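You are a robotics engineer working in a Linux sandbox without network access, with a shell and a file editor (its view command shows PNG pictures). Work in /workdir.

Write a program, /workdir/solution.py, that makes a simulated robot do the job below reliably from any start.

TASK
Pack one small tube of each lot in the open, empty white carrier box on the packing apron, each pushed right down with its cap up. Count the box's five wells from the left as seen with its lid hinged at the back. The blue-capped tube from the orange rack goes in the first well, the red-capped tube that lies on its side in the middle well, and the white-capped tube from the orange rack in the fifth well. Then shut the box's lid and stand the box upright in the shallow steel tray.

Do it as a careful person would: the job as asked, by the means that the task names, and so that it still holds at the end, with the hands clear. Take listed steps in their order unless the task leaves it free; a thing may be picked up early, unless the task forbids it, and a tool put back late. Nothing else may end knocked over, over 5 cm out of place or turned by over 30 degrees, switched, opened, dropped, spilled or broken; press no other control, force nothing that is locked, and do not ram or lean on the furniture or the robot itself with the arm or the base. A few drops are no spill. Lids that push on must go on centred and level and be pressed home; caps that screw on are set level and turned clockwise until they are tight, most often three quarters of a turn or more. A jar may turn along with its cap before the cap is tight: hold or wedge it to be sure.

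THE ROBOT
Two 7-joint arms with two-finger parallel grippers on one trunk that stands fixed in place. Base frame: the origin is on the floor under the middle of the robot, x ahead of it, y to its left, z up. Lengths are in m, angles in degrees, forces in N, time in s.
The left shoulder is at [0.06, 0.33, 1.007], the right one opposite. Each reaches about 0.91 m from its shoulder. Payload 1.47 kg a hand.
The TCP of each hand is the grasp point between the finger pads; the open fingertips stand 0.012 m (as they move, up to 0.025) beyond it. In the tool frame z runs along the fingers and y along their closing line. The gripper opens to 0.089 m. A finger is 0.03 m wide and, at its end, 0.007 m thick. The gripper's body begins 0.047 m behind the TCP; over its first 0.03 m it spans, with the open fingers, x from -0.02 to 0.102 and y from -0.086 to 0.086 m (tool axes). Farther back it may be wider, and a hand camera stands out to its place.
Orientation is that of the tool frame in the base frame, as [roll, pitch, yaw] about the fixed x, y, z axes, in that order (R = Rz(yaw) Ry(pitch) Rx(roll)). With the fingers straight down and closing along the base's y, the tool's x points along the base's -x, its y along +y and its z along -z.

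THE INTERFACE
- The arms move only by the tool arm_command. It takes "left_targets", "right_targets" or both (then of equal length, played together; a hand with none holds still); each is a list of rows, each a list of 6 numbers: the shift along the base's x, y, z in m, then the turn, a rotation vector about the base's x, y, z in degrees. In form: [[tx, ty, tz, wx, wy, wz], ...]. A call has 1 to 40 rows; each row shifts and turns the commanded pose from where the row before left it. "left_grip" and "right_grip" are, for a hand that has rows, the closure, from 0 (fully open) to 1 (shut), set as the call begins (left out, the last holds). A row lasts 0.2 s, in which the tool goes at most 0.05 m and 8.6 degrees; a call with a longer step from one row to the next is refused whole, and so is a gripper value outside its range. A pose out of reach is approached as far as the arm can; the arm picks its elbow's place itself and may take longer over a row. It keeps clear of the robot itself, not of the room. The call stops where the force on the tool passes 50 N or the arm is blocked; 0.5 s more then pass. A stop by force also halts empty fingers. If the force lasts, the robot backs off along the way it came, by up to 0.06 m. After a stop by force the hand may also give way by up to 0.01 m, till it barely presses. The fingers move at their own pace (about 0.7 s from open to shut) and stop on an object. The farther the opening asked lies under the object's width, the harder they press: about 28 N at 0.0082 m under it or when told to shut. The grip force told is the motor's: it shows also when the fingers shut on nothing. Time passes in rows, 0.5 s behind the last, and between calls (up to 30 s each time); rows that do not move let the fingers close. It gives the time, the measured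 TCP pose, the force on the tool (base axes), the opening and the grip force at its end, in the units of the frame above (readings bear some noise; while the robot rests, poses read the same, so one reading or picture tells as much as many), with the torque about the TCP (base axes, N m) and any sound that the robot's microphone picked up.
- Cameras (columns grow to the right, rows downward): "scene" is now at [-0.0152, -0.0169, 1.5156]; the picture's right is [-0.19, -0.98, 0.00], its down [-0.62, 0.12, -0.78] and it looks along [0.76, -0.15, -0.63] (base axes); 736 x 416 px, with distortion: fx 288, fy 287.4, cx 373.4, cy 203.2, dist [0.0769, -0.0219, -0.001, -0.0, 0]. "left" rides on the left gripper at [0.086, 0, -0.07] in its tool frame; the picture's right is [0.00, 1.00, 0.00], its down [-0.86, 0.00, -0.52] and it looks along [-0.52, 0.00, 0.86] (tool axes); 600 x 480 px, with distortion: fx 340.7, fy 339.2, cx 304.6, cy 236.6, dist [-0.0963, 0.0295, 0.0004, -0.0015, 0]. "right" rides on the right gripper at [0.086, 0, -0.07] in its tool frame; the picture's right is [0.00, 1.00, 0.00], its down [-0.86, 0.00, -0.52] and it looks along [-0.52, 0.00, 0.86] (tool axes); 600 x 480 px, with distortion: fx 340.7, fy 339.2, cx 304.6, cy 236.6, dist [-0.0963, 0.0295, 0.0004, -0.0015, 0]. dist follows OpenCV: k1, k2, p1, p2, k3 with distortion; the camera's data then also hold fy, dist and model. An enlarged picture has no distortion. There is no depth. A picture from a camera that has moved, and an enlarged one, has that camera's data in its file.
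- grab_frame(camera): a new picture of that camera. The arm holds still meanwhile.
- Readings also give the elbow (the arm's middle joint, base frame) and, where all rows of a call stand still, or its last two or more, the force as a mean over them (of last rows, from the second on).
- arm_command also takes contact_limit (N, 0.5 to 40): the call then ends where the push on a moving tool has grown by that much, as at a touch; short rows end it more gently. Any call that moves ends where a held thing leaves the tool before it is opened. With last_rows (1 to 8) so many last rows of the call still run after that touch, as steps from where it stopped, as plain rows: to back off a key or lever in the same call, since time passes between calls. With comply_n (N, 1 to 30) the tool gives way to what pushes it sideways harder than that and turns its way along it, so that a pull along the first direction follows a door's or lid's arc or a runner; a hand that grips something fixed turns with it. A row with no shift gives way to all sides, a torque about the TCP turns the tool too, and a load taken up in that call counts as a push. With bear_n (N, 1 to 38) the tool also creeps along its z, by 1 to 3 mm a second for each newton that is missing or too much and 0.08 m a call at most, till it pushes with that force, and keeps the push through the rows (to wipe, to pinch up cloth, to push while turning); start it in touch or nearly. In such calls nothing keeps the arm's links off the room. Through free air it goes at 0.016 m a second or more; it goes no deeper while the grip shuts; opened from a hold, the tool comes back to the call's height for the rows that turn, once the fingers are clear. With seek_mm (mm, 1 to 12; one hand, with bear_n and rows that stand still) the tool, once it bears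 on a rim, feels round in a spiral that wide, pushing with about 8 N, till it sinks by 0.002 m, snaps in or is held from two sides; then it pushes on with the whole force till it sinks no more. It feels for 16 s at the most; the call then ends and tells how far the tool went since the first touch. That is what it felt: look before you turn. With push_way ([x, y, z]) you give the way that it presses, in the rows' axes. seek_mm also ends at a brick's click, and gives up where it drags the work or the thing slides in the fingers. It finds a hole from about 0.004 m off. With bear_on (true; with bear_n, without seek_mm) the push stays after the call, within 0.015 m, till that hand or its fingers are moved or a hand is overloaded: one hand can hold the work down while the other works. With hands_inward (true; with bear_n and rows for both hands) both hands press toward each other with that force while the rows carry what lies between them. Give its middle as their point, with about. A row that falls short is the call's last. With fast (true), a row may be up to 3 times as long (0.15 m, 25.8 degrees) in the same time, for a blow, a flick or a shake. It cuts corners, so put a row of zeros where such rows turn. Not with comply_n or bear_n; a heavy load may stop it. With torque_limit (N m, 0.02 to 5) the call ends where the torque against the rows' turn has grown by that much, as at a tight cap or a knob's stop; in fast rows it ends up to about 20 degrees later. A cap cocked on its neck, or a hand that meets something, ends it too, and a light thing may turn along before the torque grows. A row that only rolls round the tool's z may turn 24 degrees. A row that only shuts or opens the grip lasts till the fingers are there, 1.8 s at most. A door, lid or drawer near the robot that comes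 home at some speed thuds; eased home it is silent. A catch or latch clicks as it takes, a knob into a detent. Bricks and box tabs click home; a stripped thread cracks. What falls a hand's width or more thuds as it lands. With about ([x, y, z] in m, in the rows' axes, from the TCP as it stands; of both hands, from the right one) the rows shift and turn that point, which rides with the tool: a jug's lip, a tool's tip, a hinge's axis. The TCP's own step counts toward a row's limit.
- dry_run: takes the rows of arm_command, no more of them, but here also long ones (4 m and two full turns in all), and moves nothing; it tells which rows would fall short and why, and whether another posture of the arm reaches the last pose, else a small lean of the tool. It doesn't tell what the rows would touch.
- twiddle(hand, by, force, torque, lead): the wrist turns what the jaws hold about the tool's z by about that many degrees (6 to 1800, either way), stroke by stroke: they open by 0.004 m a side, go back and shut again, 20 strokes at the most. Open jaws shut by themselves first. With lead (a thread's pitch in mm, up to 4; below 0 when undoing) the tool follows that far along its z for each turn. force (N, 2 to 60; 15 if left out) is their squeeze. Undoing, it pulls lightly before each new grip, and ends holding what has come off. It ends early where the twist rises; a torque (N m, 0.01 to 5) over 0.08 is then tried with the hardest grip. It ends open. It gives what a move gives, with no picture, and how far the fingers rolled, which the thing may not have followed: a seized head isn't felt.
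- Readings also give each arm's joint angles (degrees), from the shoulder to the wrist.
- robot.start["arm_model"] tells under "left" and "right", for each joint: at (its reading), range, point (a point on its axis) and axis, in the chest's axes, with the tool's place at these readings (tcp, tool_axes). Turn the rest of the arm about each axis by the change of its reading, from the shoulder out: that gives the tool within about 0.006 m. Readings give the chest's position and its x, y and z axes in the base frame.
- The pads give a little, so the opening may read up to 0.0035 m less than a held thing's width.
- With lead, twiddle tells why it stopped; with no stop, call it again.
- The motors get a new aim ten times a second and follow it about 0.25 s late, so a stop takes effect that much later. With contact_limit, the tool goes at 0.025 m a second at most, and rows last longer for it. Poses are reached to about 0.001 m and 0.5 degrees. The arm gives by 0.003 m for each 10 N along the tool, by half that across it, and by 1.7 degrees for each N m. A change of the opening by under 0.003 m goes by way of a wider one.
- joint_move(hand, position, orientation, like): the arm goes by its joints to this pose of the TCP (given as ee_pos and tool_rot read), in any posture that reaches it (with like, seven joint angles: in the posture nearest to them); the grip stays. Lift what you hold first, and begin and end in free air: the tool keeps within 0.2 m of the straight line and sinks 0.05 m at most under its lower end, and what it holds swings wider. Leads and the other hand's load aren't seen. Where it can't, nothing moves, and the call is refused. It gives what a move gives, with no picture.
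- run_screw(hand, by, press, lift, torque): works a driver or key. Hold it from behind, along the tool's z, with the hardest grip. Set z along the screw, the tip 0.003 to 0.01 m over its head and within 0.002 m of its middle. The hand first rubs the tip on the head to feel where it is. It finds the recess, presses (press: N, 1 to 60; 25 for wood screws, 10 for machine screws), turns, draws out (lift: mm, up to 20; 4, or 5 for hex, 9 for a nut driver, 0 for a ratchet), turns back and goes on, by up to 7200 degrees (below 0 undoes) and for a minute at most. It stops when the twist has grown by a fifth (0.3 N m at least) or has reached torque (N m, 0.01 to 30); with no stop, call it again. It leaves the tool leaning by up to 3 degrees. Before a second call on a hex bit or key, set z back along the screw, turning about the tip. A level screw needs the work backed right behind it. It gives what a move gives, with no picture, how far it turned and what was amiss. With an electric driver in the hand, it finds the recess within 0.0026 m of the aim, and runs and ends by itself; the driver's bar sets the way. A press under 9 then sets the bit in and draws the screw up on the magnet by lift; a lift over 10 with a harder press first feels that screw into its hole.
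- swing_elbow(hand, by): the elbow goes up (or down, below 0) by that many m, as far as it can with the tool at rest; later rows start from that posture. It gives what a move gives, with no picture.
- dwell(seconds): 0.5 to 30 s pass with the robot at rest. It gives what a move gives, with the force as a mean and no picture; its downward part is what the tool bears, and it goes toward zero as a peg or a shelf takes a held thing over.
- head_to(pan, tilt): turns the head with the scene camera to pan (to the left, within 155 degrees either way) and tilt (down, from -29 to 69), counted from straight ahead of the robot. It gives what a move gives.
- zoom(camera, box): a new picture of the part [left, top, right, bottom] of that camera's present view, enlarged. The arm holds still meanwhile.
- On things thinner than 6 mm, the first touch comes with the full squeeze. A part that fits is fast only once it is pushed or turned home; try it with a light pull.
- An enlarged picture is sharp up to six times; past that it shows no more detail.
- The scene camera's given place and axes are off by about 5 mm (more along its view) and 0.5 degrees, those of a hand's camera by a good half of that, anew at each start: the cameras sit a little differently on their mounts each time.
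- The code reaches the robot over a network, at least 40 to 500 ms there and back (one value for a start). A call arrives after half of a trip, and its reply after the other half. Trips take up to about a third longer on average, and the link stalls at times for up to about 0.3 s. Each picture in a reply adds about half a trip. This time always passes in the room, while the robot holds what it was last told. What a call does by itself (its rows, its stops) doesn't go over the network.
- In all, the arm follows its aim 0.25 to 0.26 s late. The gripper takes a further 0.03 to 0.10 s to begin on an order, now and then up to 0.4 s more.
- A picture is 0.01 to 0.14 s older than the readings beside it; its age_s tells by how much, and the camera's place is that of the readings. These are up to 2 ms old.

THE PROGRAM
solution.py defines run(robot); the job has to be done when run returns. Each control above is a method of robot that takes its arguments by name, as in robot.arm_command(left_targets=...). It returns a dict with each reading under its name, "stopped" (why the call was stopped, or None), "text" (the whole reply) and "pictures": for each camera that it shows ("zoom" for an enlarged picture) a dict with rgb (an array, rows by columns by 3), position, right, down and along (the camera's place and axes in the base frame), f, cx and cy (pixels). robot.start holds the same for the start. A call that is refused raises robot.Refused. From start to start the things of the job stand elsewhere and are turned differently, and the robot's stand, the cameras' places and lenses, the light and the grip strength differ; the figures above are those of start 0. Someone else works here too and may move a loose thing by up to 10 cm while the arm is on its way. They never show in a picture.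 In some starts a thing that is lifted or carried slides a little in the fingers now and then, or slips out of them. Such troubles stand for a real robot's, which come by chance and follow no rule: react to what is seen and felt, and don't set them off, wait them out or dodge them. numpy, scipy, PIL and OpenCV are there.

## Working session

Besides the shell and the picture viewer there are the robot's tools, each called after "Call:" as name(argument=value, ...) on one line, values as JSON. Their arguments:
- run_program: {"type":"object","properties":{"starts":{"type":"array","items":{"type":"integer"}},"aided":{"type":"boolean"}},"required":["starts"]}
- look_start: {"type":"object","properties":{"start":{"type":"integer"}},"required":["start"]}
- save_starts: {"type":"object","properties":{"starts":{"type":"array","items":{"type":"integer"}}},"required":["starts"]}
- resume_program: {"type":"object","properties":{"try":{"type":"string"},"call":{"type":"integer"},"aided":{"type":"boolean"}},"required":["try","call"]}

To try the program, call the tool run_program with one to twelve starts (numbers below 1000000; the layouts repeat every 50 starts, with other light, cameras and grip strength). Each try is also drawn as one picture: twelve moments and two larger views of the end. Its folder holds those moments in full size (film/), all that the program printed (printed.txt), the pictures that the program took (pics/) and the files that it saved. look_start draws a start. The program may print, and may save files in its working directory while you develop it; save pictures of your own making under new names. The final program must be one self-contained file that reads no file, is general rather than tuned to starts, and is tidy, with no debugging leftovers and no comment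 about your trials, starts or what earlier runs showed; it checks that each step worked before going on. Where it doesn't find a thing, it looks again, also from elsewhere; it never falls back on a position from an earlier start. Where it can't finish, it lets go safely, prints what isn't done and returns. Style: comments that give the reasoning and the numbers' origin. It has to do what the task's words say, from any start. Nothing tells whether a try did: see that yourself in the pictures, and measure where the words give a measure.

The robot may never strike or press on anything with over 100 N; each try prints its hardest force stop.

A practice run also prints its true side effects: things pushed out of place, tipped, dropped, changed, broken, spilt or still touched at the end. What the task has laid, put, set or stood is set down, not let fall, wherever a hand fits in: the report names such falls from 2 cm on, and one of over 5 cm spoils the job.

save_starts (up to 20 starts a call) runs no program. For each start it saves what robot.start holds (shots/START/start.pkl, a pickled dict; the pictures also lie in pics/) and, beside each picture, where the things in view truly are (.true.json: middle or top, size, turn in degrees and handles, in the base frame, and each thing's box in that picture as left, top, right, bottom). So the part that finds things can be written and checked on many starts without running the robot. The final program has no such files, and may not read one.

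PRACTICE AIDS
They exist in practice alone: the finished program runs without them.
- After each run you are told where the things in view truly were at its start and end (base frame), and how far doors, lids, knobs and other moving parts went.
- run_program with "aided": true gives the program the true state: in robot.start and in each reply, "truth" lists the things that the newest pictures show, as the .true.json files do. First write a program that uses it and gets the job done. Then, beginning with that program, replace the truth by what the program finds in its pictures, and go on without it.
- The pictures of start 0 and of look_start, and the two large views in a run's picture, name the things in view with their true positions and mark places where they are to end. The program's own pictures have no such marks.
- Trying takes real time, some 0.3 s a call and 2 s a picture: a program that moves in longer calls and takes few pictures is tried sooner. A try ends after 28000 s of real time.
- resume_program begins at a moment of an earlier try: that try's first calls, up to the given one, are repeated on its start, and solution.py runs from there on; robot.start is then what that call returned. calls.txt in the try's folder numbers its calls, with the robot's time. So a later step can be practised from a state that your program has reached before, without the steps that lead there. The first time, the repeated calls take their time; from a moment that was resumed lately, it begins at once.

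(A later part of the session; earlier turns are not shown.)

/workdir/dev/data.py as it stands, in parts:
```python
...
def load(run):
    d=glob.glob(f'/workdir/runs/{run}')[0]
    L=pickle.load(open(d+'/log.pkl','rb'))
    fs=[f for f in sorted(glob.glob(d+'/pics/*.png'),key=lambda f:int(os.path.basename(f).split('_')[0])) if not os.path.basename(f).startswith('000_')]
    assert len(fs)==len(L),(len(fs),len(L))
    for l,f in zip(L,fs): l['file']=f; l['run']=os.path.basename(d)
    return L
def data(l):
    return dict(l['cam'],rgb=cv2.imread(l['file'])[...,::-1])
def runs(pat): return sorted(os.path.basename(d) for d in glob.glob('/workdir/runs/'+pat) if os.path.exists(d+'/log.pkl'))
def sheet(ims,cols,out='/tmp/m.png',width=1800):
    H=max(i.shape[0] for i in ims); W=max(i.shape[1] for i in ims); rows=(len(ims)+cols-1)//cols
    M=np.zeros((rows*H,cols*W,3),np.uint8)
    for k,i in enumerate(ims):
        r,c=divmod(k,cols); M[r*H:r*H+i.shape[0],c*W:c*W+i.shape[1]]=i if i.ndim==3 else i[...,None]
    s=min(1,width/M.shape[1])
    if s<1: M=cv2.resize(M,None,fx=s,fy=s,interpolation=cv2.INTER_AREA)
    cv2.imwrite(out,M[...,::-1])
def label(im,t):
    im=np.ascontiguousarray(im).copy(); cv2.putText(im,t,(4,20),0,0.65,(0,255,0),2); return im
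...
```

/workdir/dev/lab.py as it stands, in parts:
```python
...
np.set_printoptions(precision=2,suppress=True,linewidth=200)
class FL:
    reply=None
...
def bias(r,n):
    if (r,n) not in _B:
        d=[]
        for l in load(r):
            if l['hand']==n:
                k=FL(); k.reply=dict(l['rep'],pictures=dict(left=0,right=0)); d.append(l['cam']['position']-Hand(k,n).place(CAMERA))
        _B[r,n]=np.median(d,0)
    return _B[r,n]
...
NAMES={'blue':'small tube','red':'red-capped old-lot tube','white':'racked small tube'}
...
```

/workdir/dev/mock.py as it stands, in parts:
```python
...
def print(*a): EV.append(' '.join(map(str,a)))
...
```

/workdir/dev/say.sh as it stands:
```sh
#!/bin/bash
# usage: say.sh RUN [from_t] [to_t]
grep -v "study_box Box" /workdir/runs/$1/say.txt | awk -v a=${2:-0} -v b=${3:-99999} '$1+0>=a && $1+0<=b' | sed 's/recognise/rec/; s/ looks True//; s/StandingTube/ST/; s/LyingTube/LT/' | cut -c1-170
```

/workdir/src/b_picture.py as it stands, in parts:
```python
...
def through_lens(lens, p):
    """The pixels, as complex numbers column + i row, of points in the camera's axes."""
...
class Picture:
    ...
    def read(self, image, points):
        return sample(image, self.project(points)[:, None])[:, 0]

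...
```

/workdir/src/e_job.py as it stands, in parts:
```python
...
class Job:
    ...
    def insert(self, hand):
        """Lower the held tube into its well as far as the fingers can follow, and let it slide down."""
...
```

Call:
run_program(starts=[1,4,0,3,6,8], aided=true)

```text
start 1: the program ran to its end; ended at 389 s after 281 calls; force stops 0; side effects: none; picture: runs/022_start1/film.png
truly, at the start (base frame, m): small tube middle [0.757, -0.186, 0.846], turned -90.0 degrees; first well of the carrier box in dial pocket 4 top [0.645, 0.098, 0.822], turned -1.0 degrees; racked small tube middle [0.757, -0.108, 0.846], turned -90.0 degrees; last well of the carrier box in dial pocket 4 top [0.705, 0.096, 0.822], turned -1.0 degrees; red-capped old-lot tube middle [0.653, 0.003, 0.826], turned 0.0 degrees; middle well of the carrier box in dial pocket 4 top [0.675, 0.097, 0.822], turned -1.0 degrees; box lid middle [0.675, 0.114, 0.883], turned to 120.0 degrees (shut 0.0, open 115.0); carrier box middle [0.675, 0.097, 0.845], turned -1.0 degrees; steel tray middle [0.577, -0.357, 0.828], turned -107.0 degrees
truly, at the end (base frame, m): small tube middle [0.585, -0.327, 0.849], turned -116.0 degrees; first well of the carrier box in dial pocket 4 top [0.585, -0.328, 0.826], turned -106.0 degrees; racked small tube middle [0.569, -0.385, 0.849], turned -126.0 degrees; last well of the carrier box in dial pocket 4 top [0.568, -0.386, 0.826], turned -106.0 degrees; red-capped old-lot tube middle [0.577, -0.356, 0.849], turned -31.0 degrees; middle well of the carrier box in dial pocket 4 top [0.576, -0.357, 0.826], turned -106.0 degrees; box lid middle [0.574, -0.356, 0.875], turned to 0.1 degrees (shut 0.0, open 115.0);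 carrier box middle [0.576, -0.357, 0.849], turned -106.0 degrees; steel tray middle [0.577, -0.357, 0.828], turned -107.0 degrees; print button middle [0.763, -0.565, 0.9], slid to -0.0 (shut 0.0, open 0.004); index button middle [0.795, 0.463, 0.895], slid to -0.0 (shut 0.0, open 0.004); check button middle [0.795, 0.399, 0.895], slid to -0.0 (shut 0.0, open 0.004); reset button middle [0.795, 0.527, 0.895], slid to -0.0 (shut 0.0, open 0.004); label printer middle [0.801, -0.535, 0.857], turned -90.0 degrees; printer lid middle [0.841, -0.535, 0.902], turned to -0.0 degrees (shut 0.0, open 105.0); feeder switch middle [0.886, 0.463, 0.901], turned to 0.0 degrees (shut 0.0, open 90.0)
truly, parts that move: box lid turns from 0 (shut) to 115 (open) degrees: 120 at the start, -0 to 120.7 on the way, 0.1 at the end; top drawer slides from 0 (shut) to 340 (open) mm: 0 at the start, 0 to 0 on the way, 0 at the end; check scale tare button slides from 0 (shut) to 2 (open) mm: -0 at the start, -0 to -0 on the way, -0 at the end; print button slides from 0 (shut) to 4 (open) mm: -0 at the start, -0 to -0 on the way, -0 at the end; check button slides from 0 (shut) to 4 (open) mm: -0 at the start, -0 to -0 on the way, -0 at the end; printer lid turns from 0 (shut) to 105 (open) degrees: -0 at the start, -0 to -0 on the way, -0 at the end; box lid turns from 0 (shut) to 115 (open) degrees: 120 at the start, 120 to 120 on the way, 120 at the end; box lid turns from 0 (shut) to 115 (open) degrees: -0 at the start, -0 to -0 on the way, -0 at the end
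389 Done: the three tubes are packed, and the shut box stands in the tray.

start 4: the program ran to its end; ended at 484 s after 324 calls; force stops 0; side effects: none; picture: runs/022_start4/film.png
truly, at the start (base frame, m): small tube middle [0.807, -0.186, 0.846], turned -90.0 degrees; first well of the carrier box in dial pocket 4 top [0.689, 0.065, 0.822], turned 17.0 degrees; racked small tube middle [0.807, -0.108, 0.846], turned -90.0 degrees; last well of the carrier box in dial pocket 4 top [0.747, 0.083, 0.822], turned 17.0 degrees; red-capped old-lot tube middle [0.703, 0.003, 0.826], turned 0.0 degrees; middle well of the carrier box in dial pocket 4 top [0.718, 0.074, 0.822], turned 17.0 degrees; box lid middle [0.713, 0.09, 0.883], turned to 120.0 degrees (shut 0.0, open 115.0); carrier box middle [0.718, 0.074, 0.845], turned 17.0 degrees; steel tray middle [0.567, -0.182, 0.828], turned -81.0 degrees
truly, at the end (base frame, m): small tube middle [0.561, -0.151, 0.849], turned -97.0 degrees; first well of the carrier box in dial pocket 4 top [0.562, -0.151, 0.826], turned -82.0 degrees; racked small tube middle [0.57, -0.21, 0.849], turned -106.0 degrees; last well of the carrier box in dial pocket 4 top [0.57, -0.211, 0.826], turned -82.0 degrees; red-capped old-lot tube middle [0.567, -0.181, 0.849], turned -9.0 degrees; middle well of the carrier box in dial pocket 4 top [0.566, -0.181, 0.826], turned -82.0 degrees; box lid middle [0.564, -0.181, 0.875], turned to 0.0 degrees (shut 0.0, open 115.0); carrier box middle [0.566, -0.181, 0.849], turned -82.0 degrees; steel tray middle [0.567, -0.182, 0.828], turned -81.0 degrees; print button middle [0.813, -0.565, 0.9], slid to -0.0 (shut 0.0, open 0.004); index button middle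 [0.846, 0.463, 0.895], slid to -0.0 (shut 0.0, open 0.004); check button middle [0.846, 0.398, 0.895], slid to -0.0 (shut 0.0, open 0.004); reset button middle [0.846, 0.527, 0.895], slid to -0.0 (shut 0.0, open 0.004); emergency stop button middle [0.85, 0.591, 0.916], slid to 0.0 (shut 0.0, open 0.007); label printer middle [0.851, -0.535, 0.857], turned -90.0 degrees; printer lid middle [0.891, -0.535, 0.902], turned to -0.0 degrees (shut 0.0, open 105.0)
truly, parts that move: box lid turns from 0 (shut) to 115 (open) degrees: 120 at the start, -0 to 120.5 on the way, 0 at the end; print button slides from 0 (shut) to 4 (open) mm: -0 at the start, -0 to -0 on the way, -0 at the end; printer lid turns from 0 (shut) to 105 (open) degrees: -0 at the start, -0 to -0 on the way, -0 at the end; box lid turns from 0 (shut) to 115 (open) degrees: 120 at the start, 120 to 120 on the way, 120 at the end; top drawer slides from 0 (shut) to 340 (open) mm: 0 at the start, 0 to 0 on the way, 0 at the end; check button slides from 0 (shut) to 4 (open) mm: -0 at the start, -0 to -0 on the way, -0 at the end; box lid turns from 0 (shut) to 115 (open) degrees: -0 at the start, -0 to -0 on the way, -0 at the end; index button slides from 0 (shut) to 4 (open) mm: -0 at the start, -0 to -0 on the way, -0 at the end
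484 Done: the three tubes are packed, and the shut box stands in the tray.

start 0: the program ran to its end; ended at 887 s after 690 calls; force stops 0; side effects: none; picture: runs/022_start0/film.png
truly, at the start (base frame, m): small tube middle [0.807, -0.136, 0.846], turned -90.0 degrees; first well of the carrier box in dial pocket 4 top [0.713, 0.134, 0.822], turned 84.0 degrees; racked small tube middle [0.807, -0.058, 0.846], turned -90.0 degrees; last well of the carrier box in dial pocket 4 top [0.719, 0.194, 0.822], turned 84.0 degrees; red-capped old-lot tube middle [0.703, 0.053, 0.826], turned 0.0 degrees; middle well of the carrier box in dial pocket 4 top [0.716, 0.164, 0.822], turned 84.0 degrees; box lid middle [0.699, 0.166, 0.883], turned to 120.0 degrees (shut 0.0, open 115.0); carrier box middle [0.716, 0.164, 0.845], turned 84.0 degrees; steel tray middle [0.719, -0.347, 0.828], turned -158.0 degrees
truly, at the end (base frame, m): small tube middle [0.677, -0.01, 0.845], turned -107.0 degrees; first well of the carrier box in dial pocket 4 top [0.677, -0.01, 0.822], turned -91.0 degrees; racked small tube middle [0.665, -0.172, 0.826], turned 8.0 degrees; last well of the carrier box in dial pocket 4 top [0.676, -0.07, 0.822], turned -91.0 degrees; red-capped old-lot tube middle [0.676, -0.04, 0.845], turned -64.0 degrees; middle well of the carrier box in dial pocket 4 top [0.676, -0.04, 0.822], turned -91.0 degrees; box lid middle [0.693, -0.04, 0.883], turned to 120.5 degrees (shut 0.0, open 115.0); carrier box middle [0.676, -0.04, 0.845], turned -91.0 degrees; steel tray middle [0.719, -0.347, 0.828], turned -158.0 degrees; print button middle [0.813, -0.515, 0.9], slid to -0.0 (shut 0.0, open 0.004); check button middle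 [0.846, 0.448, 0.895], slid to -0.0 (shut 0.0, open 0.004); index button middle [0.846, 0.513, 0.895], slid to -0.0 (shut 0.0, open 0.004); reset button middle [0.846, 0.577, 0.895], slid to -0.0 (shut 0.0, open 0.004); label printer middle [0.851, -0.485, 0.857], turned -90.0 degrees; emergency stop button middle [0.85, 0.641, 0.916], slid to 0.0 (shut 0.0, open 0.007); printer lid middle [0.891, -0.485, 0.902], turned to -0.0 degrees (shut 0.0, open 105.0)
truly, parts that move: box lid turns from 0 (shut) to 115 (open) degrees: 120 at the start, 120 to 120.5 on the way, 120.5 at the end; print button slides from 0 (shut) to 4 (open) mm: -0 at the start, -0 to -0 on the way, -0 at the end; printer lid turns from 0 (shut) to 105 (open) degrees: -0 at the start, -0 to -0 on the way, -0 at the end; box lid turns from 0 (shut) to 115 (open) degrees: 120 at the start, 120 to 120 on the way, 120 at the end; top drawer slides from 0 (shut) to 340 (open) mm: 0 at the start, 0 to 0 on the way, 0 at the end; check button slides from 0 (shut) to 4 (open) mm: -0 at the start, -0 to -0 on the way, -0 at the end; box lid turns from 0 (shut) to 115 (open) degrees: -0 at the start, -0 to -0 on the way, -0 at the end; box lid turns from 0 (shut) to 115 (open) degrees: 120.1 at the start, 120.1 to 120.1 on the way, 120.1 at the end
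237 Trouble: the left hand lost what it held
401 Trouble: the right hand lost what it held
472 Trouble: not found: white tube
555 Trouble: not found: white tube
635 Trouble: not found: white tube
711 Trouble: not found: white tube
788 Trouble: not found: white tube
865 Trouble: not found: white tube
887 Not done: the white-capped tube is not packed; the lid is not known to be shut; the box is not known to stand

start 3: the program ran to its end; ended at 671 s after 587 calls; force stops 0; side effects: none; picture: runs/022_start3/film.png
truly, at the start (base frame, m): small tube middle [0.807, -0.136, 0.846], turned -90.0 degrees; first well of the carrier box in dial pocket 4 top [0.696, 0.186, 0.822], turned 7.0 degrees; racked small tube middle [0.807, -0.058, 0.846], turned -90.0 degrees; last well of the carrier box in dial pocket 4 top [0.756, 0.194, 0.822], turned 7.0 degrees; red-capped old-lot tube middle [0.703, 0.053, 0.826], turned 0.0 degrees; middle well of the carrier box in dial pocket 4 top [0.726, 0.19, 0.822], turned 7.0 degrees; box lid middle [0.724, 0.207, 0.883], turned to 120.0 degrees (shut 0.0, open 115.0); carrier box middle [0.726, 0.19, 0.845], turned 7.0 degrees; steel tray middle [0.624, -0.178, 0.828], turned 51.0 degrees
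truly, at the end (base frame, m): small tube middle [0.682, -0.01, 0.845], turned -105.0 degrees; first well of the carrier box in dial pocket 4 top [0.682, -0.01, 0.822], turned -90.0 degrees; racked small tube middle [0.807, -0.058, 0.846], turned -90.0 degrees; last well of the carrier box in dial pocket 4 top [0.682, -0.07, 0.822], turned -90.0 degrees; red-capped old-lot tube middle [0.711, -0.045, 0.826], turned 31.0 degrees; middle well of the carrier box in dial pocket 4 top [0.682, -0.04, 0.822], turned -90.0 degrees; box lid middle [0.699, -0.04, 0.883], turned to 120.1 degrees (shut 0.0, open 115.0); carrier box middle [0.682, -0.04, 0.845], turned -90.0 degrees; steel tray middle [0.624, -0.178, 0.828], turned 51.0 degrees; print button middle [0.813, -0.515, 0.9], slid to -0.0 (shut 0.0, open 0.004); check button middle [0.846, 0.448, 0.895], slid to -0.0 (shut 0.0, open 0.004); index button middle [0.846, 0.513, 0.895], slid to -0.0 (shut 0.0, open 0.004); reset button middle [0.846, 0.577, 0.895], slid to -0.0 (shut 0.0, open 0.004); label printer middle [0.851, -0.485, 0.857], turned -90.0 degrees; emergency stop button middle [0.85, 0.641, 0.916], slid to 0.0 (shut 0.0, open 0.007); printer lid middle [0.891, -0.485, 0.902], turned to -0.0 degrees (shut 0.0, open 105.0)
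truly, parts that move: box lid turns from 0 (shut) to 115 (open) degrees: 120 at the start, 120 to 120.1 on the way, 120.1 at the end; print button slides from 0 (shut) to 4 (open) mm: -0 at the start, -0 to -0 on the way, -0 at the end; top drawer slides from 0 (shut) to 340 (open) mm: 0 at the start, 0 to 0 on the way, 0 at the end; check button slides from 0 (shut) to 4 (open) mm: -0 at the start, -0 to -0 on the way, -0 at the end; check scale tare button slides from 0 (shut) to 2 (open) mm: -0 at the start, -0 to -0 on the way, -0 at the end; printer lid turns from 0 (shut) to 105 (open) degrees: -0 at the start, -0 to -0 on the way, -0 at the end; index button slides from 0 (shut) to 4 (open) mm: -0 at the start, -0 to -0 on the way, -0 at the end; gauge needle turns from 0 (shut) to 270 (open) degrees: 162 at the start, 162 to 162 on the way, 162 at the end
234 Trouble: the red tube is not seen where it should be
290 Trouble: not found: red tube
353 Trouble: not found: red tube
415 Trouble: not found: red tube
474 Trouble: not found: red tube
531 Trouble: not found: red tube
595 Trouble: not found: red tube
655 Trouble: not found: red tube
671 Not done: the red-capped tube is not packed; the white-capped tube is not packed; the lid is not known to be s

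start 6: the program ran to its end; ended at 401 s after 273 calls; force stops 0; side effects: none; picture: runs/022_start6/film.png
truly, at the start (base frame, m): small tube middle [0.757, -0.186, 0.846], turned -90.0 degrees; first well of the carrier box in dial pocket 4 top [0.661, 0.084, 0.822], turned -170.0 degrees; racked small tube middle [0.757, -0.108, 0.846], turned -90.0 degrees; last well of the carrier box in dial pocket 4 top [0.601, 0.074, 0.822], turned -170.0 degrees; red-capped old-lot tube middle [0.653, 0.003, 0.826], turned 0.0 degrees; middle well of the carrier box in dial pocket 4 top [0.631, 0.079, 0.822], turned -170.0 degrees; box lid middle [0.634, 0.062, 0.883], turned to 120.0 degrees (shut 0.0, open 115.0); carrier box middle [0.631, 0.079, 0.845], turned -170.0 degrees; steel tray middle [0.589, -0.33, 0.828], turned 162.0 degrees
truly, at the end (base frame, m): small tube middle [0.616, -0.338, 0.849], turned 156.0 degrees; first well of the carrier box in dial pocket 4 top [0.616, -0.338, 0.826], turned 162.0 degrees; racked small tube middle [0.558, -0.32, 0.849], turned 149.0 degrees; last well of the carrier box in dial pocket 4 top [0.559, -0.32, 0.826], turned 162.0 degrees; red-capped old-lot tube middle [0.587, -0.33, 0.849], turned -118.0 degrees; middle well of the carrier box in dial pocket 4 top [0.588, -0.329, 0.826], turned 162.0 degrees; box lid middle [0.588, -0.327, 0.875], turned to 0.0 degrees (shut 0.0, open 115.0); carrier box middle [0.588, -0.329, 0.849], turned 162.0 degrees; steel tray middle [0.589, -0.33, 0.828], turned 162.0 degrees; print button middle [0.763, -0.565, 0.9], slid to -0.0 (shut 0.0, open 0.004); index button middle [0.796, 0.463, 0.895], slid to -0.0 (shut 0.0, open 0.004); check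 button middle [0.796, 0.398, 0.895], slid to -0.0 (shut 0.0, open 0.004); reset button middle [0.796, 0.527, 0.895], slid to -0.0 (shut 0.0, open 0.004); emergency stop button middle [0.8, 0.591, 0.916], slid to 0.0 (shut 0.0, open 0.007); label printer middle [0.801, -0.535, 0.857], turned -90.0 degrees; printer lid middle [0.841, -0.535, 0.902], turned to -0.0 degrees (shut 0.0, open 105.0)
truly, parts that move: box lid turns from 0 (shut) to 115 (open) degrees: 120 at the start, -0 to 120.2 on the way, 0 at the end; top drawer slides from 0 (shut) to 340 (open) mm: 0 at the start, 0 to 0 on the way, 0 at the end; check scale tare button slides from 0 (shut) to 2 (open) mm: -0 at the start, -0 to -0 on the way, -0 at the end; print button slides from 0 (shut) to 4 (open) mm: -0 at the start, -0 to -0 on the way, -0 at the end; check button slides from 0 (shut) to 4 (open) mm: -0 at the start, -0 to -0 on the way, -0 at the end; printer lid turns from 0 (shut) to 105 (open) degrees: -0 at the start, -0 to -0 on the way, -0 at the end; box lid turns from 0 (shut) to 115 (open) degrees: 120 at the start, 120 to 120 on the way, 120 at the end; box lid turns from 0 (shut) to 115 (open) degrees: -0 at the start, -0 to -0 on the way, -0 at the end
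401 Done: the three tubes are packed, and the shut box stands in the tray.

start 8: the program ran to its end; ended at 442 s after 264 calls; force stops 0; side effects: none; picture: runs/022_start8/film.png
truly, at the start (base frame, m): small tube middle [0.757, -0.236, 0.846], turned -90.0 degrees; first well of the carrier box in dial pocket 4 top [0.697, 0.037, 0.822], turned 170.0 degrees; racked small tube middle [0.757, -0.158, 0.846], turned -90.0 degrees; last well of the carrier box in dial pocket 4 top [0.637, 0.047, 0.822], turned 170.0 degrees; red-capped old-lot tube middle [0.653, -0.047, 0.826], turned 0.0 degrees; middle well of the carrier box in dial pocket 4 top [0.667, 0.042, 0.822], turned 170.0 degrees; box lid middle [0.664, 0.025, 0.883], turned to 120.0 degrees (shut 0.0, open 115.0); carrier box middle [0.667, 0.042, 0.845], turned 170.0 degrees; steel tray middle [0.538, -0.33, 0.828], turned 30.0 degrees
truly, at the end (base frame, m): small tube middle [0.563, -0.314, 0.849], turned -150.0 degrees; first well of the carrier box in dial pocket 4 top [0.563, -0.315, 0.826], turned -151.0 degrees; racked small tube middle [0.51, -0.343, 0.849], turned -163.0 degrees; last well of the carrier box in dial pocket 4 top [0.511, -0.344, 0.826], turned -151.0 degrees; red-capped old-lot tube middle [0.536, -0.329, 0.849], turned -75.0 degrees; middle well of the carrier box in dial pocket 4 top [0.537, -0.329, 0.826], turned -151.0 degrees; box lid middle [0.536, -0.327, 0.875], turned to 0.0 degrees (shut 0.0, open 115.0); carrier box middle [0.537, -0.329, 0.849], turned -151.0 degrees; steel tray middle [0.538, -0.33, 0.828], turned 30.0 degrees; reset button middle [0.796, 0.477, 0.895], slid to -0.0 (shut 0.0, open 0.004); index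 button middle [0.796, 0.413, 0.895], slid to -0.0 (shut 0.0, open 0.004); emergency stop button middle [0.8, 0.541, 0.916], slid to 0.0 (shut 0.0, open 0.007); print button middle [0.763, -0.615, 0.9], slid to -0.0 (shut 0.0, open 0.004); check button middle [0.796, 0.348, 0.895], slid to -0.0 (shut 0.0, open 0.004); label printer middle [0.801, -0.585, 0.857], turned -90.0 degrees; printer lid middle [0.841, -0.585, 0.902], turned to -0.0 degrees (shut 0.0, open 105.0)
truly, parts that move: box lid turns from 0 (shut) to 115 (open) degrees: 120 at the start, -0 to 120.1 on the way, 0 at the end; check button slides from 0 (shut) to 4 (open) mm: -0 at the start, -0 to -0 on the way, -0 at the end; index button slides from 0 (shut) to 4 (open) mm: -0 at the start, -0 to -0 on the way, -0 at the end; printer lid turns from 0 (shut) to 105 (open) degrees: -0 at the start, -0 to -0 on the way, -0 at the end; check scale tare button slides from 0 (shut) to 2 (open) mm: -0 at the start, -0 to -0 on the way, -0 at the end; box lid turns from 0 (shut) to 115 (open) degrees: 120 at the start, 120 to 120 on the way, 120 at the end; top drawer slides from 0 (shut) to 340 (open) mm: 0 at the start, 0 to 0 on the way, 0 at the end; box lid turns from 0 (shut) to 115 (open) degrees: -0 at the start, -0 to -0 on the way, -0 at the end
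442 Done: the three tubes are packed, and the shut box stands in the tray.
```

```bash
cd /workdir; dev/say.sh 022_start0 200 480 | grep -v "^ *[0-9.]* *touch" | head -90; grep -h REPOSTURE runs/022_*/say.txt
```

```text
 209.2 PICK red
 214.0    #34 pick/confirm/rec LT red [0.703, 0.053, 0.82] -96 share 0.90 n1 err [-0.29  0.06] -96.0 tilt 88 z 0.826
 217.7    #35 pick/confirm/rec LT red [0.703, 0.053, 0.82] -96 share 0.83 n1 err [-0.34  0.08] -95.8 tilt 88 z 0.826
 229.9    took left red opening 0.0126 yaw -96 lean 60 twist -75
 229.9 INSERT left
 237.2 STOP stopped in row 23 (left hand): the held thing left the tool; the commanded pose is now the measured one
 237.2 PRINT Trouble: the left hand lost what it held
 237.2    at attempt > work > insert > carry > go > send
 237.2 CLEAR_UP
 254.0    #38 survey/rec Rack rack [0.816, -0.109, 0.82] 90 share 0.86 n1 err [-3.75  1.2 ] 179.7 tilt 0 z 0.831
 254.0    #39 survey/rec Tray tray [0.718, -0.347, 0.82] 22 share 1.00 n1 err [-0.87 -0.35] -179.9 tilt 0 z 0.828
 254.0    #40 survey/rec Box box [0.677, -0.039, 0.82] -91 share 1.00 n1 err [-0.34  1.48] -0.1 tilt 0 z 0.845
 254.0    #41 survey/rec LT red [0.58, -0.039, 0.82] 101 share 0.94 n1 err [-0.81  1.62] -90.7 tilt 88 z 0.826
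 254.0    #43 survey/rec ST white [0.807, -0.058, 0.823] 0 share 0.84 n1 err [-0.13  0.39] 90.0 tilt 0 z 0.846
 290.8 studied right table 0.8198 [-0.44 -1.12 -1.95] [ 0.26 -0.02 -0.06] err [-0.4   0.29] -0.0 tilt 0 z 0.845
 301.7 PICK red
 306.4    #49 pick/confirm/rec LT red [0.581, -0.041, 0.82] 101 share 0.94 n1 err [-0.03  0.14] -91.4 tilt 88 z 0.826
 311.0    #50 pick/confirm/rec LT red [0.581, -0.041, 0.82] 101 share 0.92 n1 err [0.02 0.41] -91.5 tilt 88 z 0.826
 320.8    took right red opening 0.0128 yaw 101 lean 60 twist 74
 320.8 INSERT right
 336.1    #52 insert/confirm/rec Box box [0.677, -0.04, 0.82] -91 share 0.99 n2 err [-0.24  0.47] -0.0 tilt 0 z 0.845
 340.5 bottom [ 8.36  1.35 57.96] change [0.93 1.78 0.6 ]
 359.2 PRESS left red
 362.5    #55 press/confirm/rec Box box [0.676, -0.04, 0.82] -92 share 1.00 n1 err [ 0.05 -0.18] -0.5 tilt 0 z 0.845
 362.5    #56 press/rec ST red [0.675, -0.04, 0.822] 0 share 0.86 n1 err [-0.89  0.21] 64.0 tilt 0 z 0.845
 380.0 PICK white
 384.9    #57 pick/confirm/rec ST white [0.807, -0.059, 0.823] 0 share 1.00 n1 err [-0.41 -0.79] 90.0 tilt 0 z 0.846
 388.8    #58 pick/confirm/rec ST white [0.807, -0.058, 0.823] 0 share 1.00 n1 err [-0.18 -0.45] 90.0 tilt 0 z 0.846
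 396.5    took right white opening 0.0124 yaw 12 lean 30 twist -8
 396.5 INSERT right
 401.2 STOP stopped in row 13 (right hand): the held thing left the tool; the commanded pose is now the measured one
 401.2 PRINT Trouble: the right hand lost what it held
 401.2    at attempt > work > insert > carry > go > send
 401.2 CLEAR_UP
 418.7    #61 survey/rec Rack rack [0.817, -0.11, 0.82] 89 share 0.86 n1 err [-3.96  1.04] -180.0 tilt 0 z 0.831
 418.7    #62 survey/rec Tray tray [0.718, -0.348, 0.82] 22 share 1.00 n1 err [-0.96 -1.34] -179.9 tilt 0 z 0.828
 418.7    #63 survey/rec Box box [0.675, -0.04, 0.82] -92 share 0.88 n1 err [-0.85 -0.13] -0.5 tilt 0 z 0.845
 418.7    #65 survey/rec ST white [0.801, -0.05, 0.823] 0 share 0.20 n1 err [135.52 122.49] -8.0 tilt 88 z 0.826
 418.7    #66 survey/rec ST white [0.809, -0.086, 0.823] 0 share 0.20 looks False n1 err [143.8   85.65] -8.0 tilt 88 z 0.826
 418.7    #67 survey/rec ST white [0.819, -0.156, 0.823] 0 share 0.20 looks False n1 err [153.9   15.51] -8.0 tilt 88 z 0.826
 418.7    #68 survey/rec ST white [0.809, -0.134, 0.823] 0 share 0.23 looks False n1 err [144.19  37.6 ] -8.0 tilt 88 z 0.826
 418.7    #69 survey/rec LT white [0.722, 0.008, 0.82] -90 share 0.11 n1 err [ 56.63 180.38] -98.3 tilt 88 z 0.826
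 418.7    #70 survey/rec LT white [0.721, 0.003, 0.82] -90 share 0.11 n1 err [ 56.48 174.92] -98.4 tilt 88 z 0.826
 418.7    #71 survey/rec LT white [0.819, -0.042, 0.842] -2 share 0.24 n1 err [153.71 130.44] -9.9 tilt 88 z 0.826
 418.7    #72 survey/rec LT white [0.78, -0.134, 0.842] 88 share 0.12 looks False n1 err [114.68  38.36] 79.6 tilt 88 z 0.826
 418.7    #73 survey/rec LT white [0.813, -0.048, 0.842] 1 share 0.33 looks False n1 err [148.4  124.41] -6.8 tilt 88 z 0.826
 418.7    #74 survey/rec ST white [0.646, -0.325, 0.82] 0 share 0.30 n1 err [ -19.3  -153.49] -8.0 tilt 88 z 0.826
 418.7    #75 survey/rec ST white [0.787, -0.061, 0.842] 0 share 0.16 n1 err [122.39 111.29] -8.0 tilt 88 z 0.826
 418.7    #76 survey/rec ST white [0.662, -0.091, 0.82] 0 share 0.36 n1 err [-3.19 81.05] -8.0 tilt 88 z 0.826
 418.7    #77 survey/rec ST white [0.695, -0.001, 0.82] 0 share 0.27 n1 err [ 29.78 170.73] -8.0 tilt 88 z 0.826
 418.7    #78 survey/rec ST white [0.792, -0.069, 0.842] 0 share 0.20 looks False n1 err [127.21 102.51] -8.0 tilt 88 z 0.826
 447.6    #82 survey/rec ST white [0.79, -0.111, 0.823] 0 share 0.20 looks False n1 err [125.49  61.48] -8.0 tilt 88 z 0.826
 447.6    #83 survey/rec ST white [0.802, -0.138, 0.823] 0 share 0.18 looks False n1 err [137.38  33.6 ] -8.0 tilt 88 z 0.826
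 447.6    #84 survey/rec ST white [0.802, -0.09, 0.823] 0 share 0.18 looks False n1 err [137.3   81.54] -8.0 tilt 88 z 0.826
 447.6    #85 survey/rec ST white [0.79, -0.159, 0.823] 0 share 0.18 looks False n1 err [124.87  12.81] -8.0 tilt 88 z 0.826
 447.6    #86 survey/rec LT white [0.778, -0.082, 0.842] 122 share 0.17 looks False n1 err [112.99  89.67] 114.2 tilt 88 z 0.826
 447.6    #87 survey/rec LT white [0.812, -0.176, 0.842] -4 share 0.29 looks False n1 err [147.11  -3.61] -11.8 tilt 88 z 0.826
 447.6    #88 survey/rec LT white [0.791, -0.134, 0.842] 89 share 0.31 looks False n1 err [125.97  38.16] 80.5 tilt 88 z 0.826
 447.6    #89 survey/rec LT white [0.827, -0.048, 0.842] 1 share 0.34 looks False n1 err [162.32 123.67] -6.8 tilt 88 z 0.826
 447.6    #90 survey/rec LT white [0.816, -0.034, 0.842] -179 share 0.08 n1 err [150.53 137.93] 173.2 tilt 88 z 0.826
 447.6    #91 survey/rec ST white [0.78, -0.11, 0.82] 0 share 0.30 looks False n1 err [114.87  61.67] -8.0 tilt 88 z 0.826
 447.6    #92 survey/rec ST white [0.779, -0.135, 0.82] 0 share 0.30 looks False n1 err [114.28  37.41] -8.0 tilt 88 z 0.826
 447.6    #93 survey/rec ST white [0.781, -0.062, 0.82] 0 share 0.27 looks False n1 err [115.8  110.12] -8.0 tilt 88 z 0.826
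 447.6    #94 survey/rec ST white [0.781, -0.137, 0.82] 0 share 0.25 looks False n1 err [116.08  35.36] -8.0 tilt 88 z 0.826
 447.6    #95 survey/rec ST white [0.783, -0.161, 0.82] 0 share 0.30 looks False n1 err [117.51  11.28] -8.0 tilt 88 z 0.826
 472.3    #99 survey/rec ST white [0.798, -0.154, 0.823] 0 share 0.23 looks False n1 err [132.9   18.28] -8.0 tilt 88 z 0.826
 472.3    #100 survey/rec ST white [0.789, -0.131, 0.823] 0 share 0.23 looks False n1 err [123.72  40.7 ] -8.0 tilt 88 z 0.826
 472.3    #101 survey/rec ST white [0.789, -0.107, 0.823] 0 share 0.27 looks False n1 err [124.03  64.78] -8.0 tilt 88 z 0.826
 472.3    #102 survey/rec ST white [0.788, -0.084, 0.823] 0 share 0.25 looks False n1 err [122.91  88.1 ] -8.0 tilt 88 z 0.826
 472.3    #103 survey/rec LT white [0.84, 0.05, 0.82] 87 share 0.17 n1 err [174.53 221.82] 79.4 tilt 88 z 0.826
 472.3    #104 survey/rec LT white [0.84, 0.066, 0.82] 89 share 0.19 n1 err [174.9  238.25] 80.9 tilt 88 z 0.826
 472.3    #105 survey/rec LT white [0.709, -0.023, 0.82] -94 share 0.24 n1 err [ 43.68 148.55] -101.8 tilt 88 z 0.826
 472.3    #106 survey/rec LT white [0.709, 0.012, 0.82] 89 share 0.14 n1 err [ 43.95 183.59] 80.7 tilt 88 z 0.826
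 472.3    #107 survey/rec LT white [0.84, 0.022, 0.82] 88 share 0.12 n1 err [174.83 193.83] 79.9 tilt 88 z 0.826
 472.3    #108 survey/rec ST white [0.823, 0.115, 0.82] 0 share 0.32 n1 err [158.3  287.29] -8.0 tilt 88 z 0.826
 472.3    #109 survey/rec ST white [0.807, -0.04, 0.82] 0 share 0.25 looks False n1 err [142.03 132.03] -8.0 tilt 88 z 0.826
 472.3    #110 survey/rec ST white [0.871, 0.266, 0.82] 0 share 0.39 n1 err [206.12 437.92] -8.0 tilt 88 z 0.826
 472.3    #111 survey/rec ST white [0.812, -0.056, 0.842] 0 share 0.11 n1 err [146.57 116.12] -8.0 tilt 88 z 0.826
 472.3    #112 survey/rec ST white [0.841, -0.007, 0.82] 0 share 0.36 n1 err [176.47 164.8 ] -8.0 tilt 88 z 0.826
 472.3 PRINT Trouble: not found: white tube
 472.3    at attempt > work > survey
 472.3 CLEAR_UP
  70.7 REPOSTURE left move ease 28 [5.0, 33.0, 4.0, 59.0, 10.0, 84.0, 105.0] diff 1
  52.5 REPOSTURE left move ease 26 [16.0, 36.0, 3.0, 55.0, 8.0, 81.0, 125.0] diff 1
```

```bash
cd /workdir && dev/say.sh 022_start3 20 300 | grep -v "^ *[0-9.]* *touch" | head -70
```

```text
  29.6    #19 survey/rec Rack rack [0.804, -0.11, 0.821] 90 share 0.57 n1 err [-15.77   0.2 ] 179.7 tilt 0 z 0.831
  29.6    #20 survey/rec Rack rack [0.81, -0.113, 0.817] -90 share 0.52 n1 err [-10.08  -2.67] -0.1 tilt 0 z 0.831
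  29.6    #21 survey/rec Rack rack [0.803, -0.11, 0.825] -90 share 0.52 n1 err [-17.22   0.41] -0.1 tilt 0 z 0.831
  29.6    #22 survey/rec Rack rack [0.804, -0.11, 0.821] -90 share 0.57 n1 err [-15.8    0.21] -0.3 tilt 0 z 0.831
  29.6    #23 survey/rec Rack rack [0.826, -0.11, 0.821] -90 share 0.56 n1 err [6.3  0.13] -0.3 tilt 0 z 0.831
  39.9    #26 survey/rec Rack rack [0.819, -0.109, 0.821] 90 share 0.82 n1 err [-0.82  1.2 ] 179.8 tilt 0 z 0.831
  63.0 studied left table 0.8199 [-0.76 -2.27  0.66] [-0.35  0.18 -0.09] err [0.48 0.13] 0.0 tilt 0 z 0.845
  63.0 MOVE box
  70.7 REPOSTURE left move ease 28 [5.0, 33.0, 4.0, 59.0, 10.0, 84.0, 105.0] diff 1
  73.8    #32 stage/move/confirm/rec Box box [0.727, 0.19, 0.82] 7 share 0.70 n1 err [0.51 0.22] 0.1 tilt 0 z 0.845
  83.1    took left box opening 0.0796 yaw 97 lean -12 twist 109
  89.9    SET_DOWN left [0.579, 0.04, 0.867] yaw 0 lean -12 twist 29 [12.4, 40.0, 21.2, 76.8, -7.6, 76.1, 33.1]
  95.2    #33 stage/move/confirm/rec Box box [0.582, 0.04, 0.82] -90 share 0.70 n1 err [0.86 0.1 ] -0.2 tilt 0 z 0.845
  99.3 MOVE box
 104.7    #34 stage/move/confirm/rec Box box [0.581, 0.04, 0.82] -90 share 0.90 n1 err [0.45 0.15] -0.1 tilt 0 z 0.845
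 112.2    took left box opening 0.0784 yaw -0 lean 12 twist 29
 116.1    SET_DOWN left [0.674, -0.04, 0.867] yaw 0 lean 12 twist 31 [13.8, 53.1, 34.3, 62.7, -37.8, 63.7, 49.3]
 122.7    #35 stage/move/confirm/rec Box box [0.682, -0.04, 0.82] -90 share 0.90 n1 err [ 0.11 -0.17] 0.2 tilt 0 z 0.845
 146.5 studied right table 0.8199 [ 0.54 -1.11  3.76] [-0.12  0.01  0.05] err [ 0.43 -0.1 ] 0.1 tilt 0 z 0.845
 155.0 PICK blue
 160.1    #41 pick/confirm/rec ST blue [0.807, -0.136, 0.823] 0 share 0.95 n1 err [0.01 0.17] 90.0 tilt 0 z 0.846
 162.9    #42 pick/confirm/rec ST blue [0.807, -0.136, 0.823] 0 share 0.98 n1 err [ 0.4  -0.17] 90.0 tilt 0 z 0.846
 168.3    took right blue opening 0.0130 yaw 7 lean 30 twist -8
 168.3 INSERT right
 184.0    #44 insert/confirm/rec Box box [0.682, -0.04, 0.82] -90 share 1.00 n2 err [ 0.21 -0.15] 0.3 tilt 0 z 0.845
 187.4 bottom [-16.33   0.23  57.18] change [-0.17 -0.32  0.1 ]
 203.6 PRESS left blue
 207.2    #47 press/confirm/rec Box box [0.682, -0.04, 0.82] -90 share 1.00 n1 err [ 0.23 -0.08] 0.2 tilt 0 z 0.845
 207.2    #48 press/rec ST blue [0.682, -0.009, 0.822] 0 share 0.98 n1 err [-0.28  0.55] 105.0 tilt 0 z 0.845
 224.8 PICK red
 230.2    #49 pick/confirm/rec LT red [0.703, 0.054, 0.82] -96 share 0.97 n1 err [-0.02  0.5 ] -96.1 tilt 88 z 0.826
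 234.4    #50 pick/confirm/rec LT red [0.7, 0.06, 0.82] -82 share 0.00 looks False n1 err [-10.52 104.5 ] -113.4 tilt 88 z 0.826
 234.4 PRINT Trouble: the red tube is not seen where it should be
 234.4    at attempt > work > pick > confirm
 234.4 CLEAR_UP
 250.9    #53 survey/rec Rack rack [0.82, -0.11, 0.82] -90 share 0.86 n1 err [-0.46  0.32] 0.3 tilt 0 z 0.831
 250.9    #54 survey/rec Tray tray [0.624, -0.176, 0.82] 51 share 0.91 n1 err [0.38 1.57] 0.2 tilt 0 z 0.828
 250.9    #55 survey/rec Box box [0.76, -0.147, 0.82] -90 share 0.72 n1 err [  78.17 -107.35] -0.1 tilt 0 z 0.845
 250.9    #56 survey/rec Box box [0.762, -0.06, 0.82] 90 share 0.68 n1 err [ 79.86 -19.86] -179.9 tilt 0 z 0.845
 250.9    #57 survey/rec Box box [0.683, -0.039, 0.82] -90 share 1.00 n1 err [1.1  0.92] 0.0 tilt 0 z 0.845
 250.9    #58 survey/rec LT red [0.669, -0.184, 0.82] 49 share 0.00 looks False n1 err [ -42.35 -138.9 ] 18.4 tilt 88 z 0.826
 250.9    #59 survey/rec LT red [0.621, -0.119, 0.82] -131 share 0.11 looks False n1 err [-89.99 -74.  ] -162.2 tilt 88 z 0.826
 250.9    #60 survey/rec LT red [0.571, -0.211, 0.82] -39 share 0.00 looks False n1 err [-139.94 -166.35] -70.0 tilt 88 z 0.826
 250.9    #61 survey/rec LT red [0.639, -0.22, 0.82] 49 share 0.00 looks False n1 err [ -71.73 -175.36] 18.4 tilt 88 z 0.826
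 250.9    #62 survey/rec LT red [0.654, -0.202, 0.82] 49 share 0.00 looks False n1 err [ -57.29 -157.38] 18.4 tilt 88 z 0.826
 250.9    #63 survey/rec ST red [0.771, -0.177, 0.82] 0 share 0.34 n1 err [  59.72 -132.49] -31.0 tilt 88 z 0.826
 250.9    #65 survey/rec ST white [0.808, -0.057, 0.823] 0 share 0.84 n1 err [1.47 0.58] 90.0 tilt 0 z 0.846
 272.6    #68 survey/rec LT red [0.673, -0.18, 0.82] 51 share 0.00 looks False n1 err [ -37.76 -134.91] 19.6 tilt 88 z 0.826
 272.6    #69 survey/rec LT red [0.644, -0.216, 0.82] 49 share 0.00 looks False n1 err [ -67.15 -171.36] 18.4 tilt 88 z 0.826
 272.6    #70 survey/rec LT red [0.658, -0.199, 0.82] 49 share 0.00 looks False n1 err [ -53.21 -154.39] 18.4 tilt 88 z 0.826
 272.6    #71 survey/rec LT red [0.626, -0.238, 0.82] 49 share 0.00 looks False n1 err [ -84.61 -193.34] 18.4 tilt 88 z 0.826
 272.6    #72 survey/rec LT red [0.75, -0.007, 0.82] -89 share 0.00 looks False n1 err [39.   38.41] -120.3 tilt 88 z 0.826
 272.6    #73 survey/rec ST red [0.766, -0.181, 0.82] 0 share 0.36 n1 err [  54.67 -136.19] -31.0 tilt 88 z 0.826
 272.6    #74 survey/rec ST red [0.767, -0.04, 0.82] 0 share 0.39 n1 err [55.99  5.48] -31.0 tilt 88 z 0.826
 272.6    #75 survey/rec ST red [0.766, -0.149, 0.82] 0 share 0.32 n1 err [  55.07 -104.15] -31.0 tilt 88 z 0.826
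 272.6    #76 survey/rec ST red [0.766, -0.081, 0.82] 0 share 0.16 n1 err [ 54.98 -35.93] -31.0 tilt 88 z 0.826
 272.6    #77 survey/rec ST red [0.765, -0.104, 0.82] 0 share 0.20 n1 err [ 54.19 -58.97] -31.0 tilt 88 z 0.826
 290.1    #80 survey/rec LT red [0.843, 0.013, 0.82] 89 share 0.10 looks False n1 err [132.46  58.08] 58.0 tilt 88 z 0.826
 290.1    #81 survey/rec LT red [0.843, 0.063, 0.82] 89 share 0.11 looks False n1 err [132.03 107.84] 57.8 tilt 88 z 0.826
 290.1    #82 survey/rec LT red [0.843, 0.068, 0.82] 89 share 0.10 looks False n1 err [132.13 112.81] 57.5 tilt 88 z 0.826
 290.1    #83 survey/rec LT red [0.826, -0.039, 0.82] -3 share 0.18 n1 err [115.04   5.68] -33.9 tilt 88 z 0.826
 290.1    #84 survey/rec LT red [0.717, -0.023, 0.82] -91 share 0.10 looks False n1 err [ 6.3  22.15] -121.8 tilt 88 z 0.826
 290.1    #85 survey/rec ST red [0.782, -0.173, 0.82] 0 share 0.32 n1 err [  70.83 -127.62] -31.0 tilt 88 z 0.826
 290.1    #86 survey/rec ST red [0.781, -0.101, 0.82] 0 share 0.20 n1 err [ 70.45 -56.46] -31.0 tilt 88 z 0.826
 290.1    #87 survey/rec ST red [0.782, -0.125, 0.82] 0 share 0.25 n1 err [ 70.67 -80.18] -31.0 tilt 88 z 0.826
 290.1    #88 survey/rec ST red [0.782, -0.079, 0.82] 0 share 0.20 n1 err [ 70.55 -33.9 ] -31.0 tilt 88 z 0.826
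 290.1    #89 survey/rec ST red [0.784, -0.148, 0.82] 0 share 0.36 n1 err [  73.12 -102.88] -31.0 tilt 88 z 0.826
 290.1 PRINT Trouble: not found: red tube
 290.1    at attempt > work > survey
 290.1 CLEAR_UP
```

```bash
cd /workdir && cat > /tmp/v.py <<'EOF'
import sys; sys.path.insert(0,'/workdir/dev')
from data import *
L=load('022_start0'); M=load('022_start3')
ims=[label(data(l)['rgb'],l['run'][9:]+' '+l['hand']) for l in [L[59],L[60],L[80],M[51],M[52],M[67]]]
sheet(ims,3)
EOF
python3 /tmp/v.py
```

```text
(no output)
```

View /tmp/m.png

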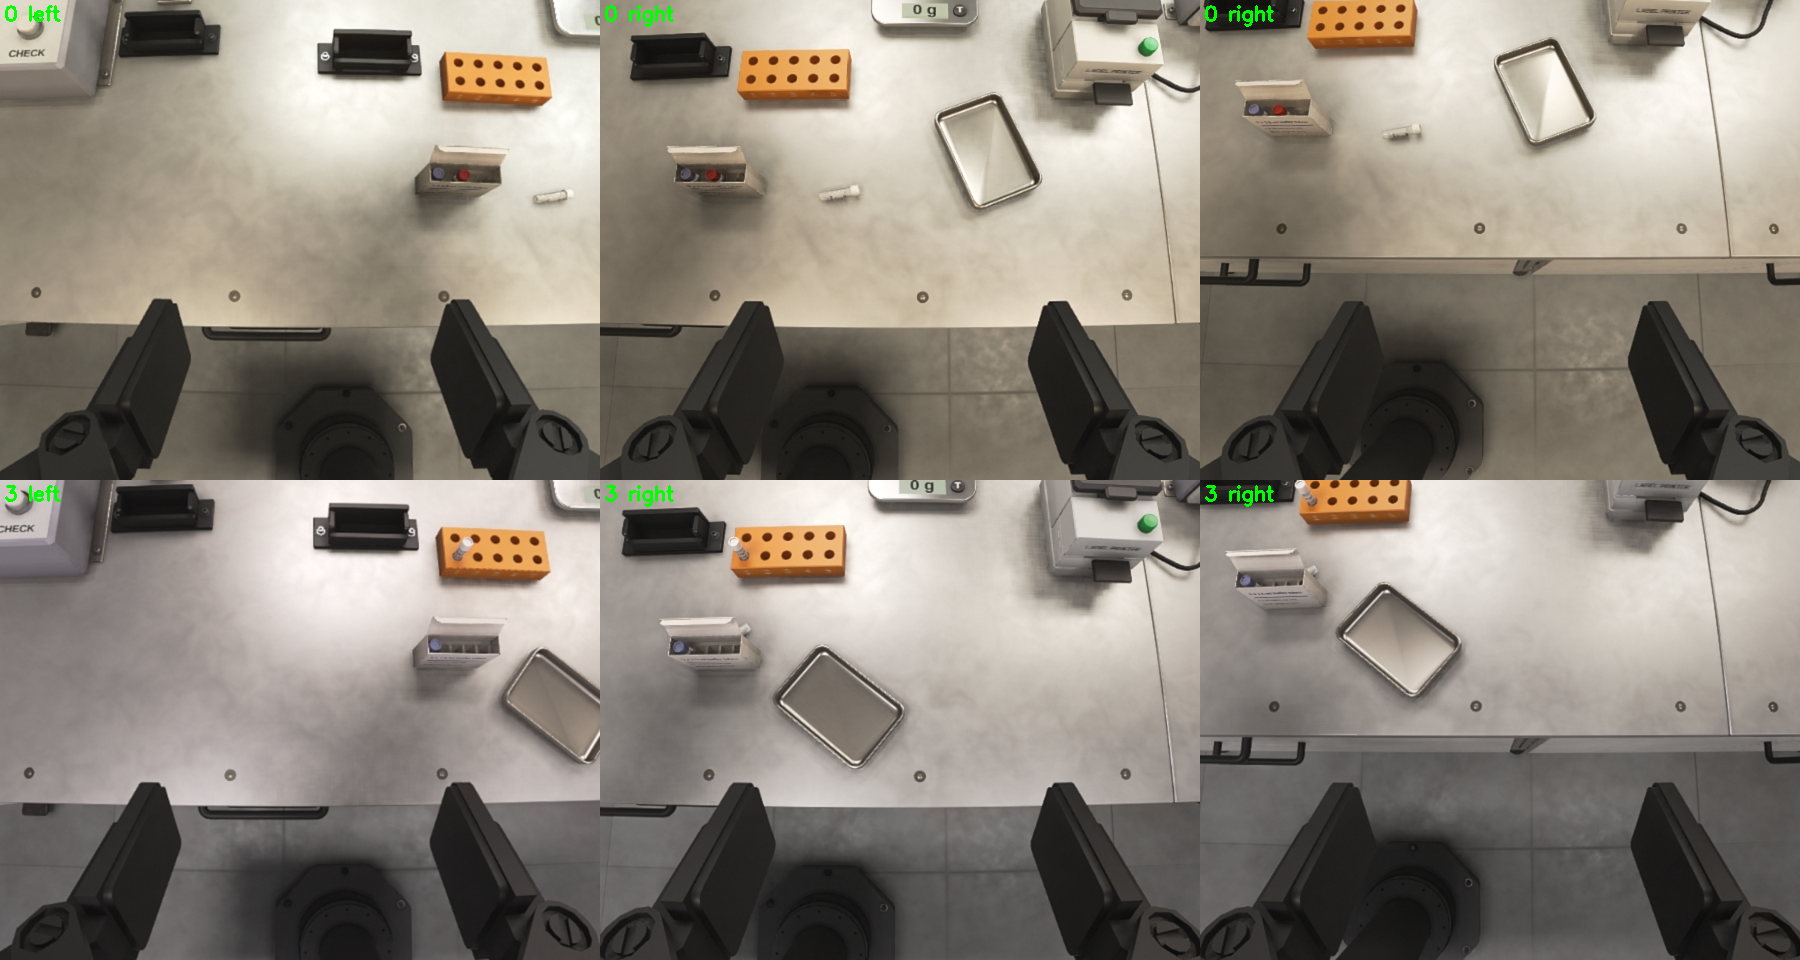

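```bash
cd /workdir && cat > /tmp/v.py <<'EOF'
exec(open('dev/lab.py').read())
ims=[]
for r in runs('02*')+runs('01[3-9]*'):
    try: L=load(r)
    except AssertionError: continue
    for l in L:
        for nm in('white','blue'):
            t=l['T'].get(NAMES[nm])
            if t and t['tilt']>60 and t['centre'][2]<0.85:
                c=np.array(t['centre']); cam=l['cam']; p=(c-cam['position'])@np.column_stack([cam['right'],cam['down'],cam['along']]); z=through_lens(cam,p)
                if p[2]>0 and 20<z.real<580 and 20<z.imag<460:
                    s=cam['f']/p[2]; im=data(l)['rgb']; M=cv2.getAffineTransform(np.float32([[z.real,z.imag],[z.real+0.04*s,z.imag],[z.real,z.imag+0.04*s]]),np.float32([[150,150],[300,150],[150,300]]))
                    ims.append((s,r,label(cv2.warpAffine(im,M,(300,300),flags=cv2.INTER_CUBIC),f"{r[:3]}/{r[9:]} {s/1000:.1f}px/mm")))
print(len(ims),collections.Counter(i[1] for i in ims) if (collections:=__import__('collections')) else 0)
out=[]
for r in sorted({i[1] for i in ims}):
    a=[i for i in ims if i[1]==r]; hi=[i for i in a if i[0]>2500]; lo=[i for i in a if i[0]<=2500]
    out+=[i[2] for i in lo[:3]+hi[:9]]
sheet(out[:24],6)
EOF
sed -i 's/^class FL:/START=pickle.load(open("\/workdir\/shots\/0\/start.pkl","rb")); EXTRA={k:START[k] for k in("arm_model","chest position")}\nclass FL:/; s/pictures=dict(left=0,right=0))/pictures=dict(left=0,right=0),**{k:v for k,v in EXTRA.items() if k not in l["rep"]})/g' dev/lab.py; python3 /tmp/v.py
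```

```text
126 Counter({'015_start19': 42, '022_start0': 37, '020_start1': 31, '020_start17': 16})
```

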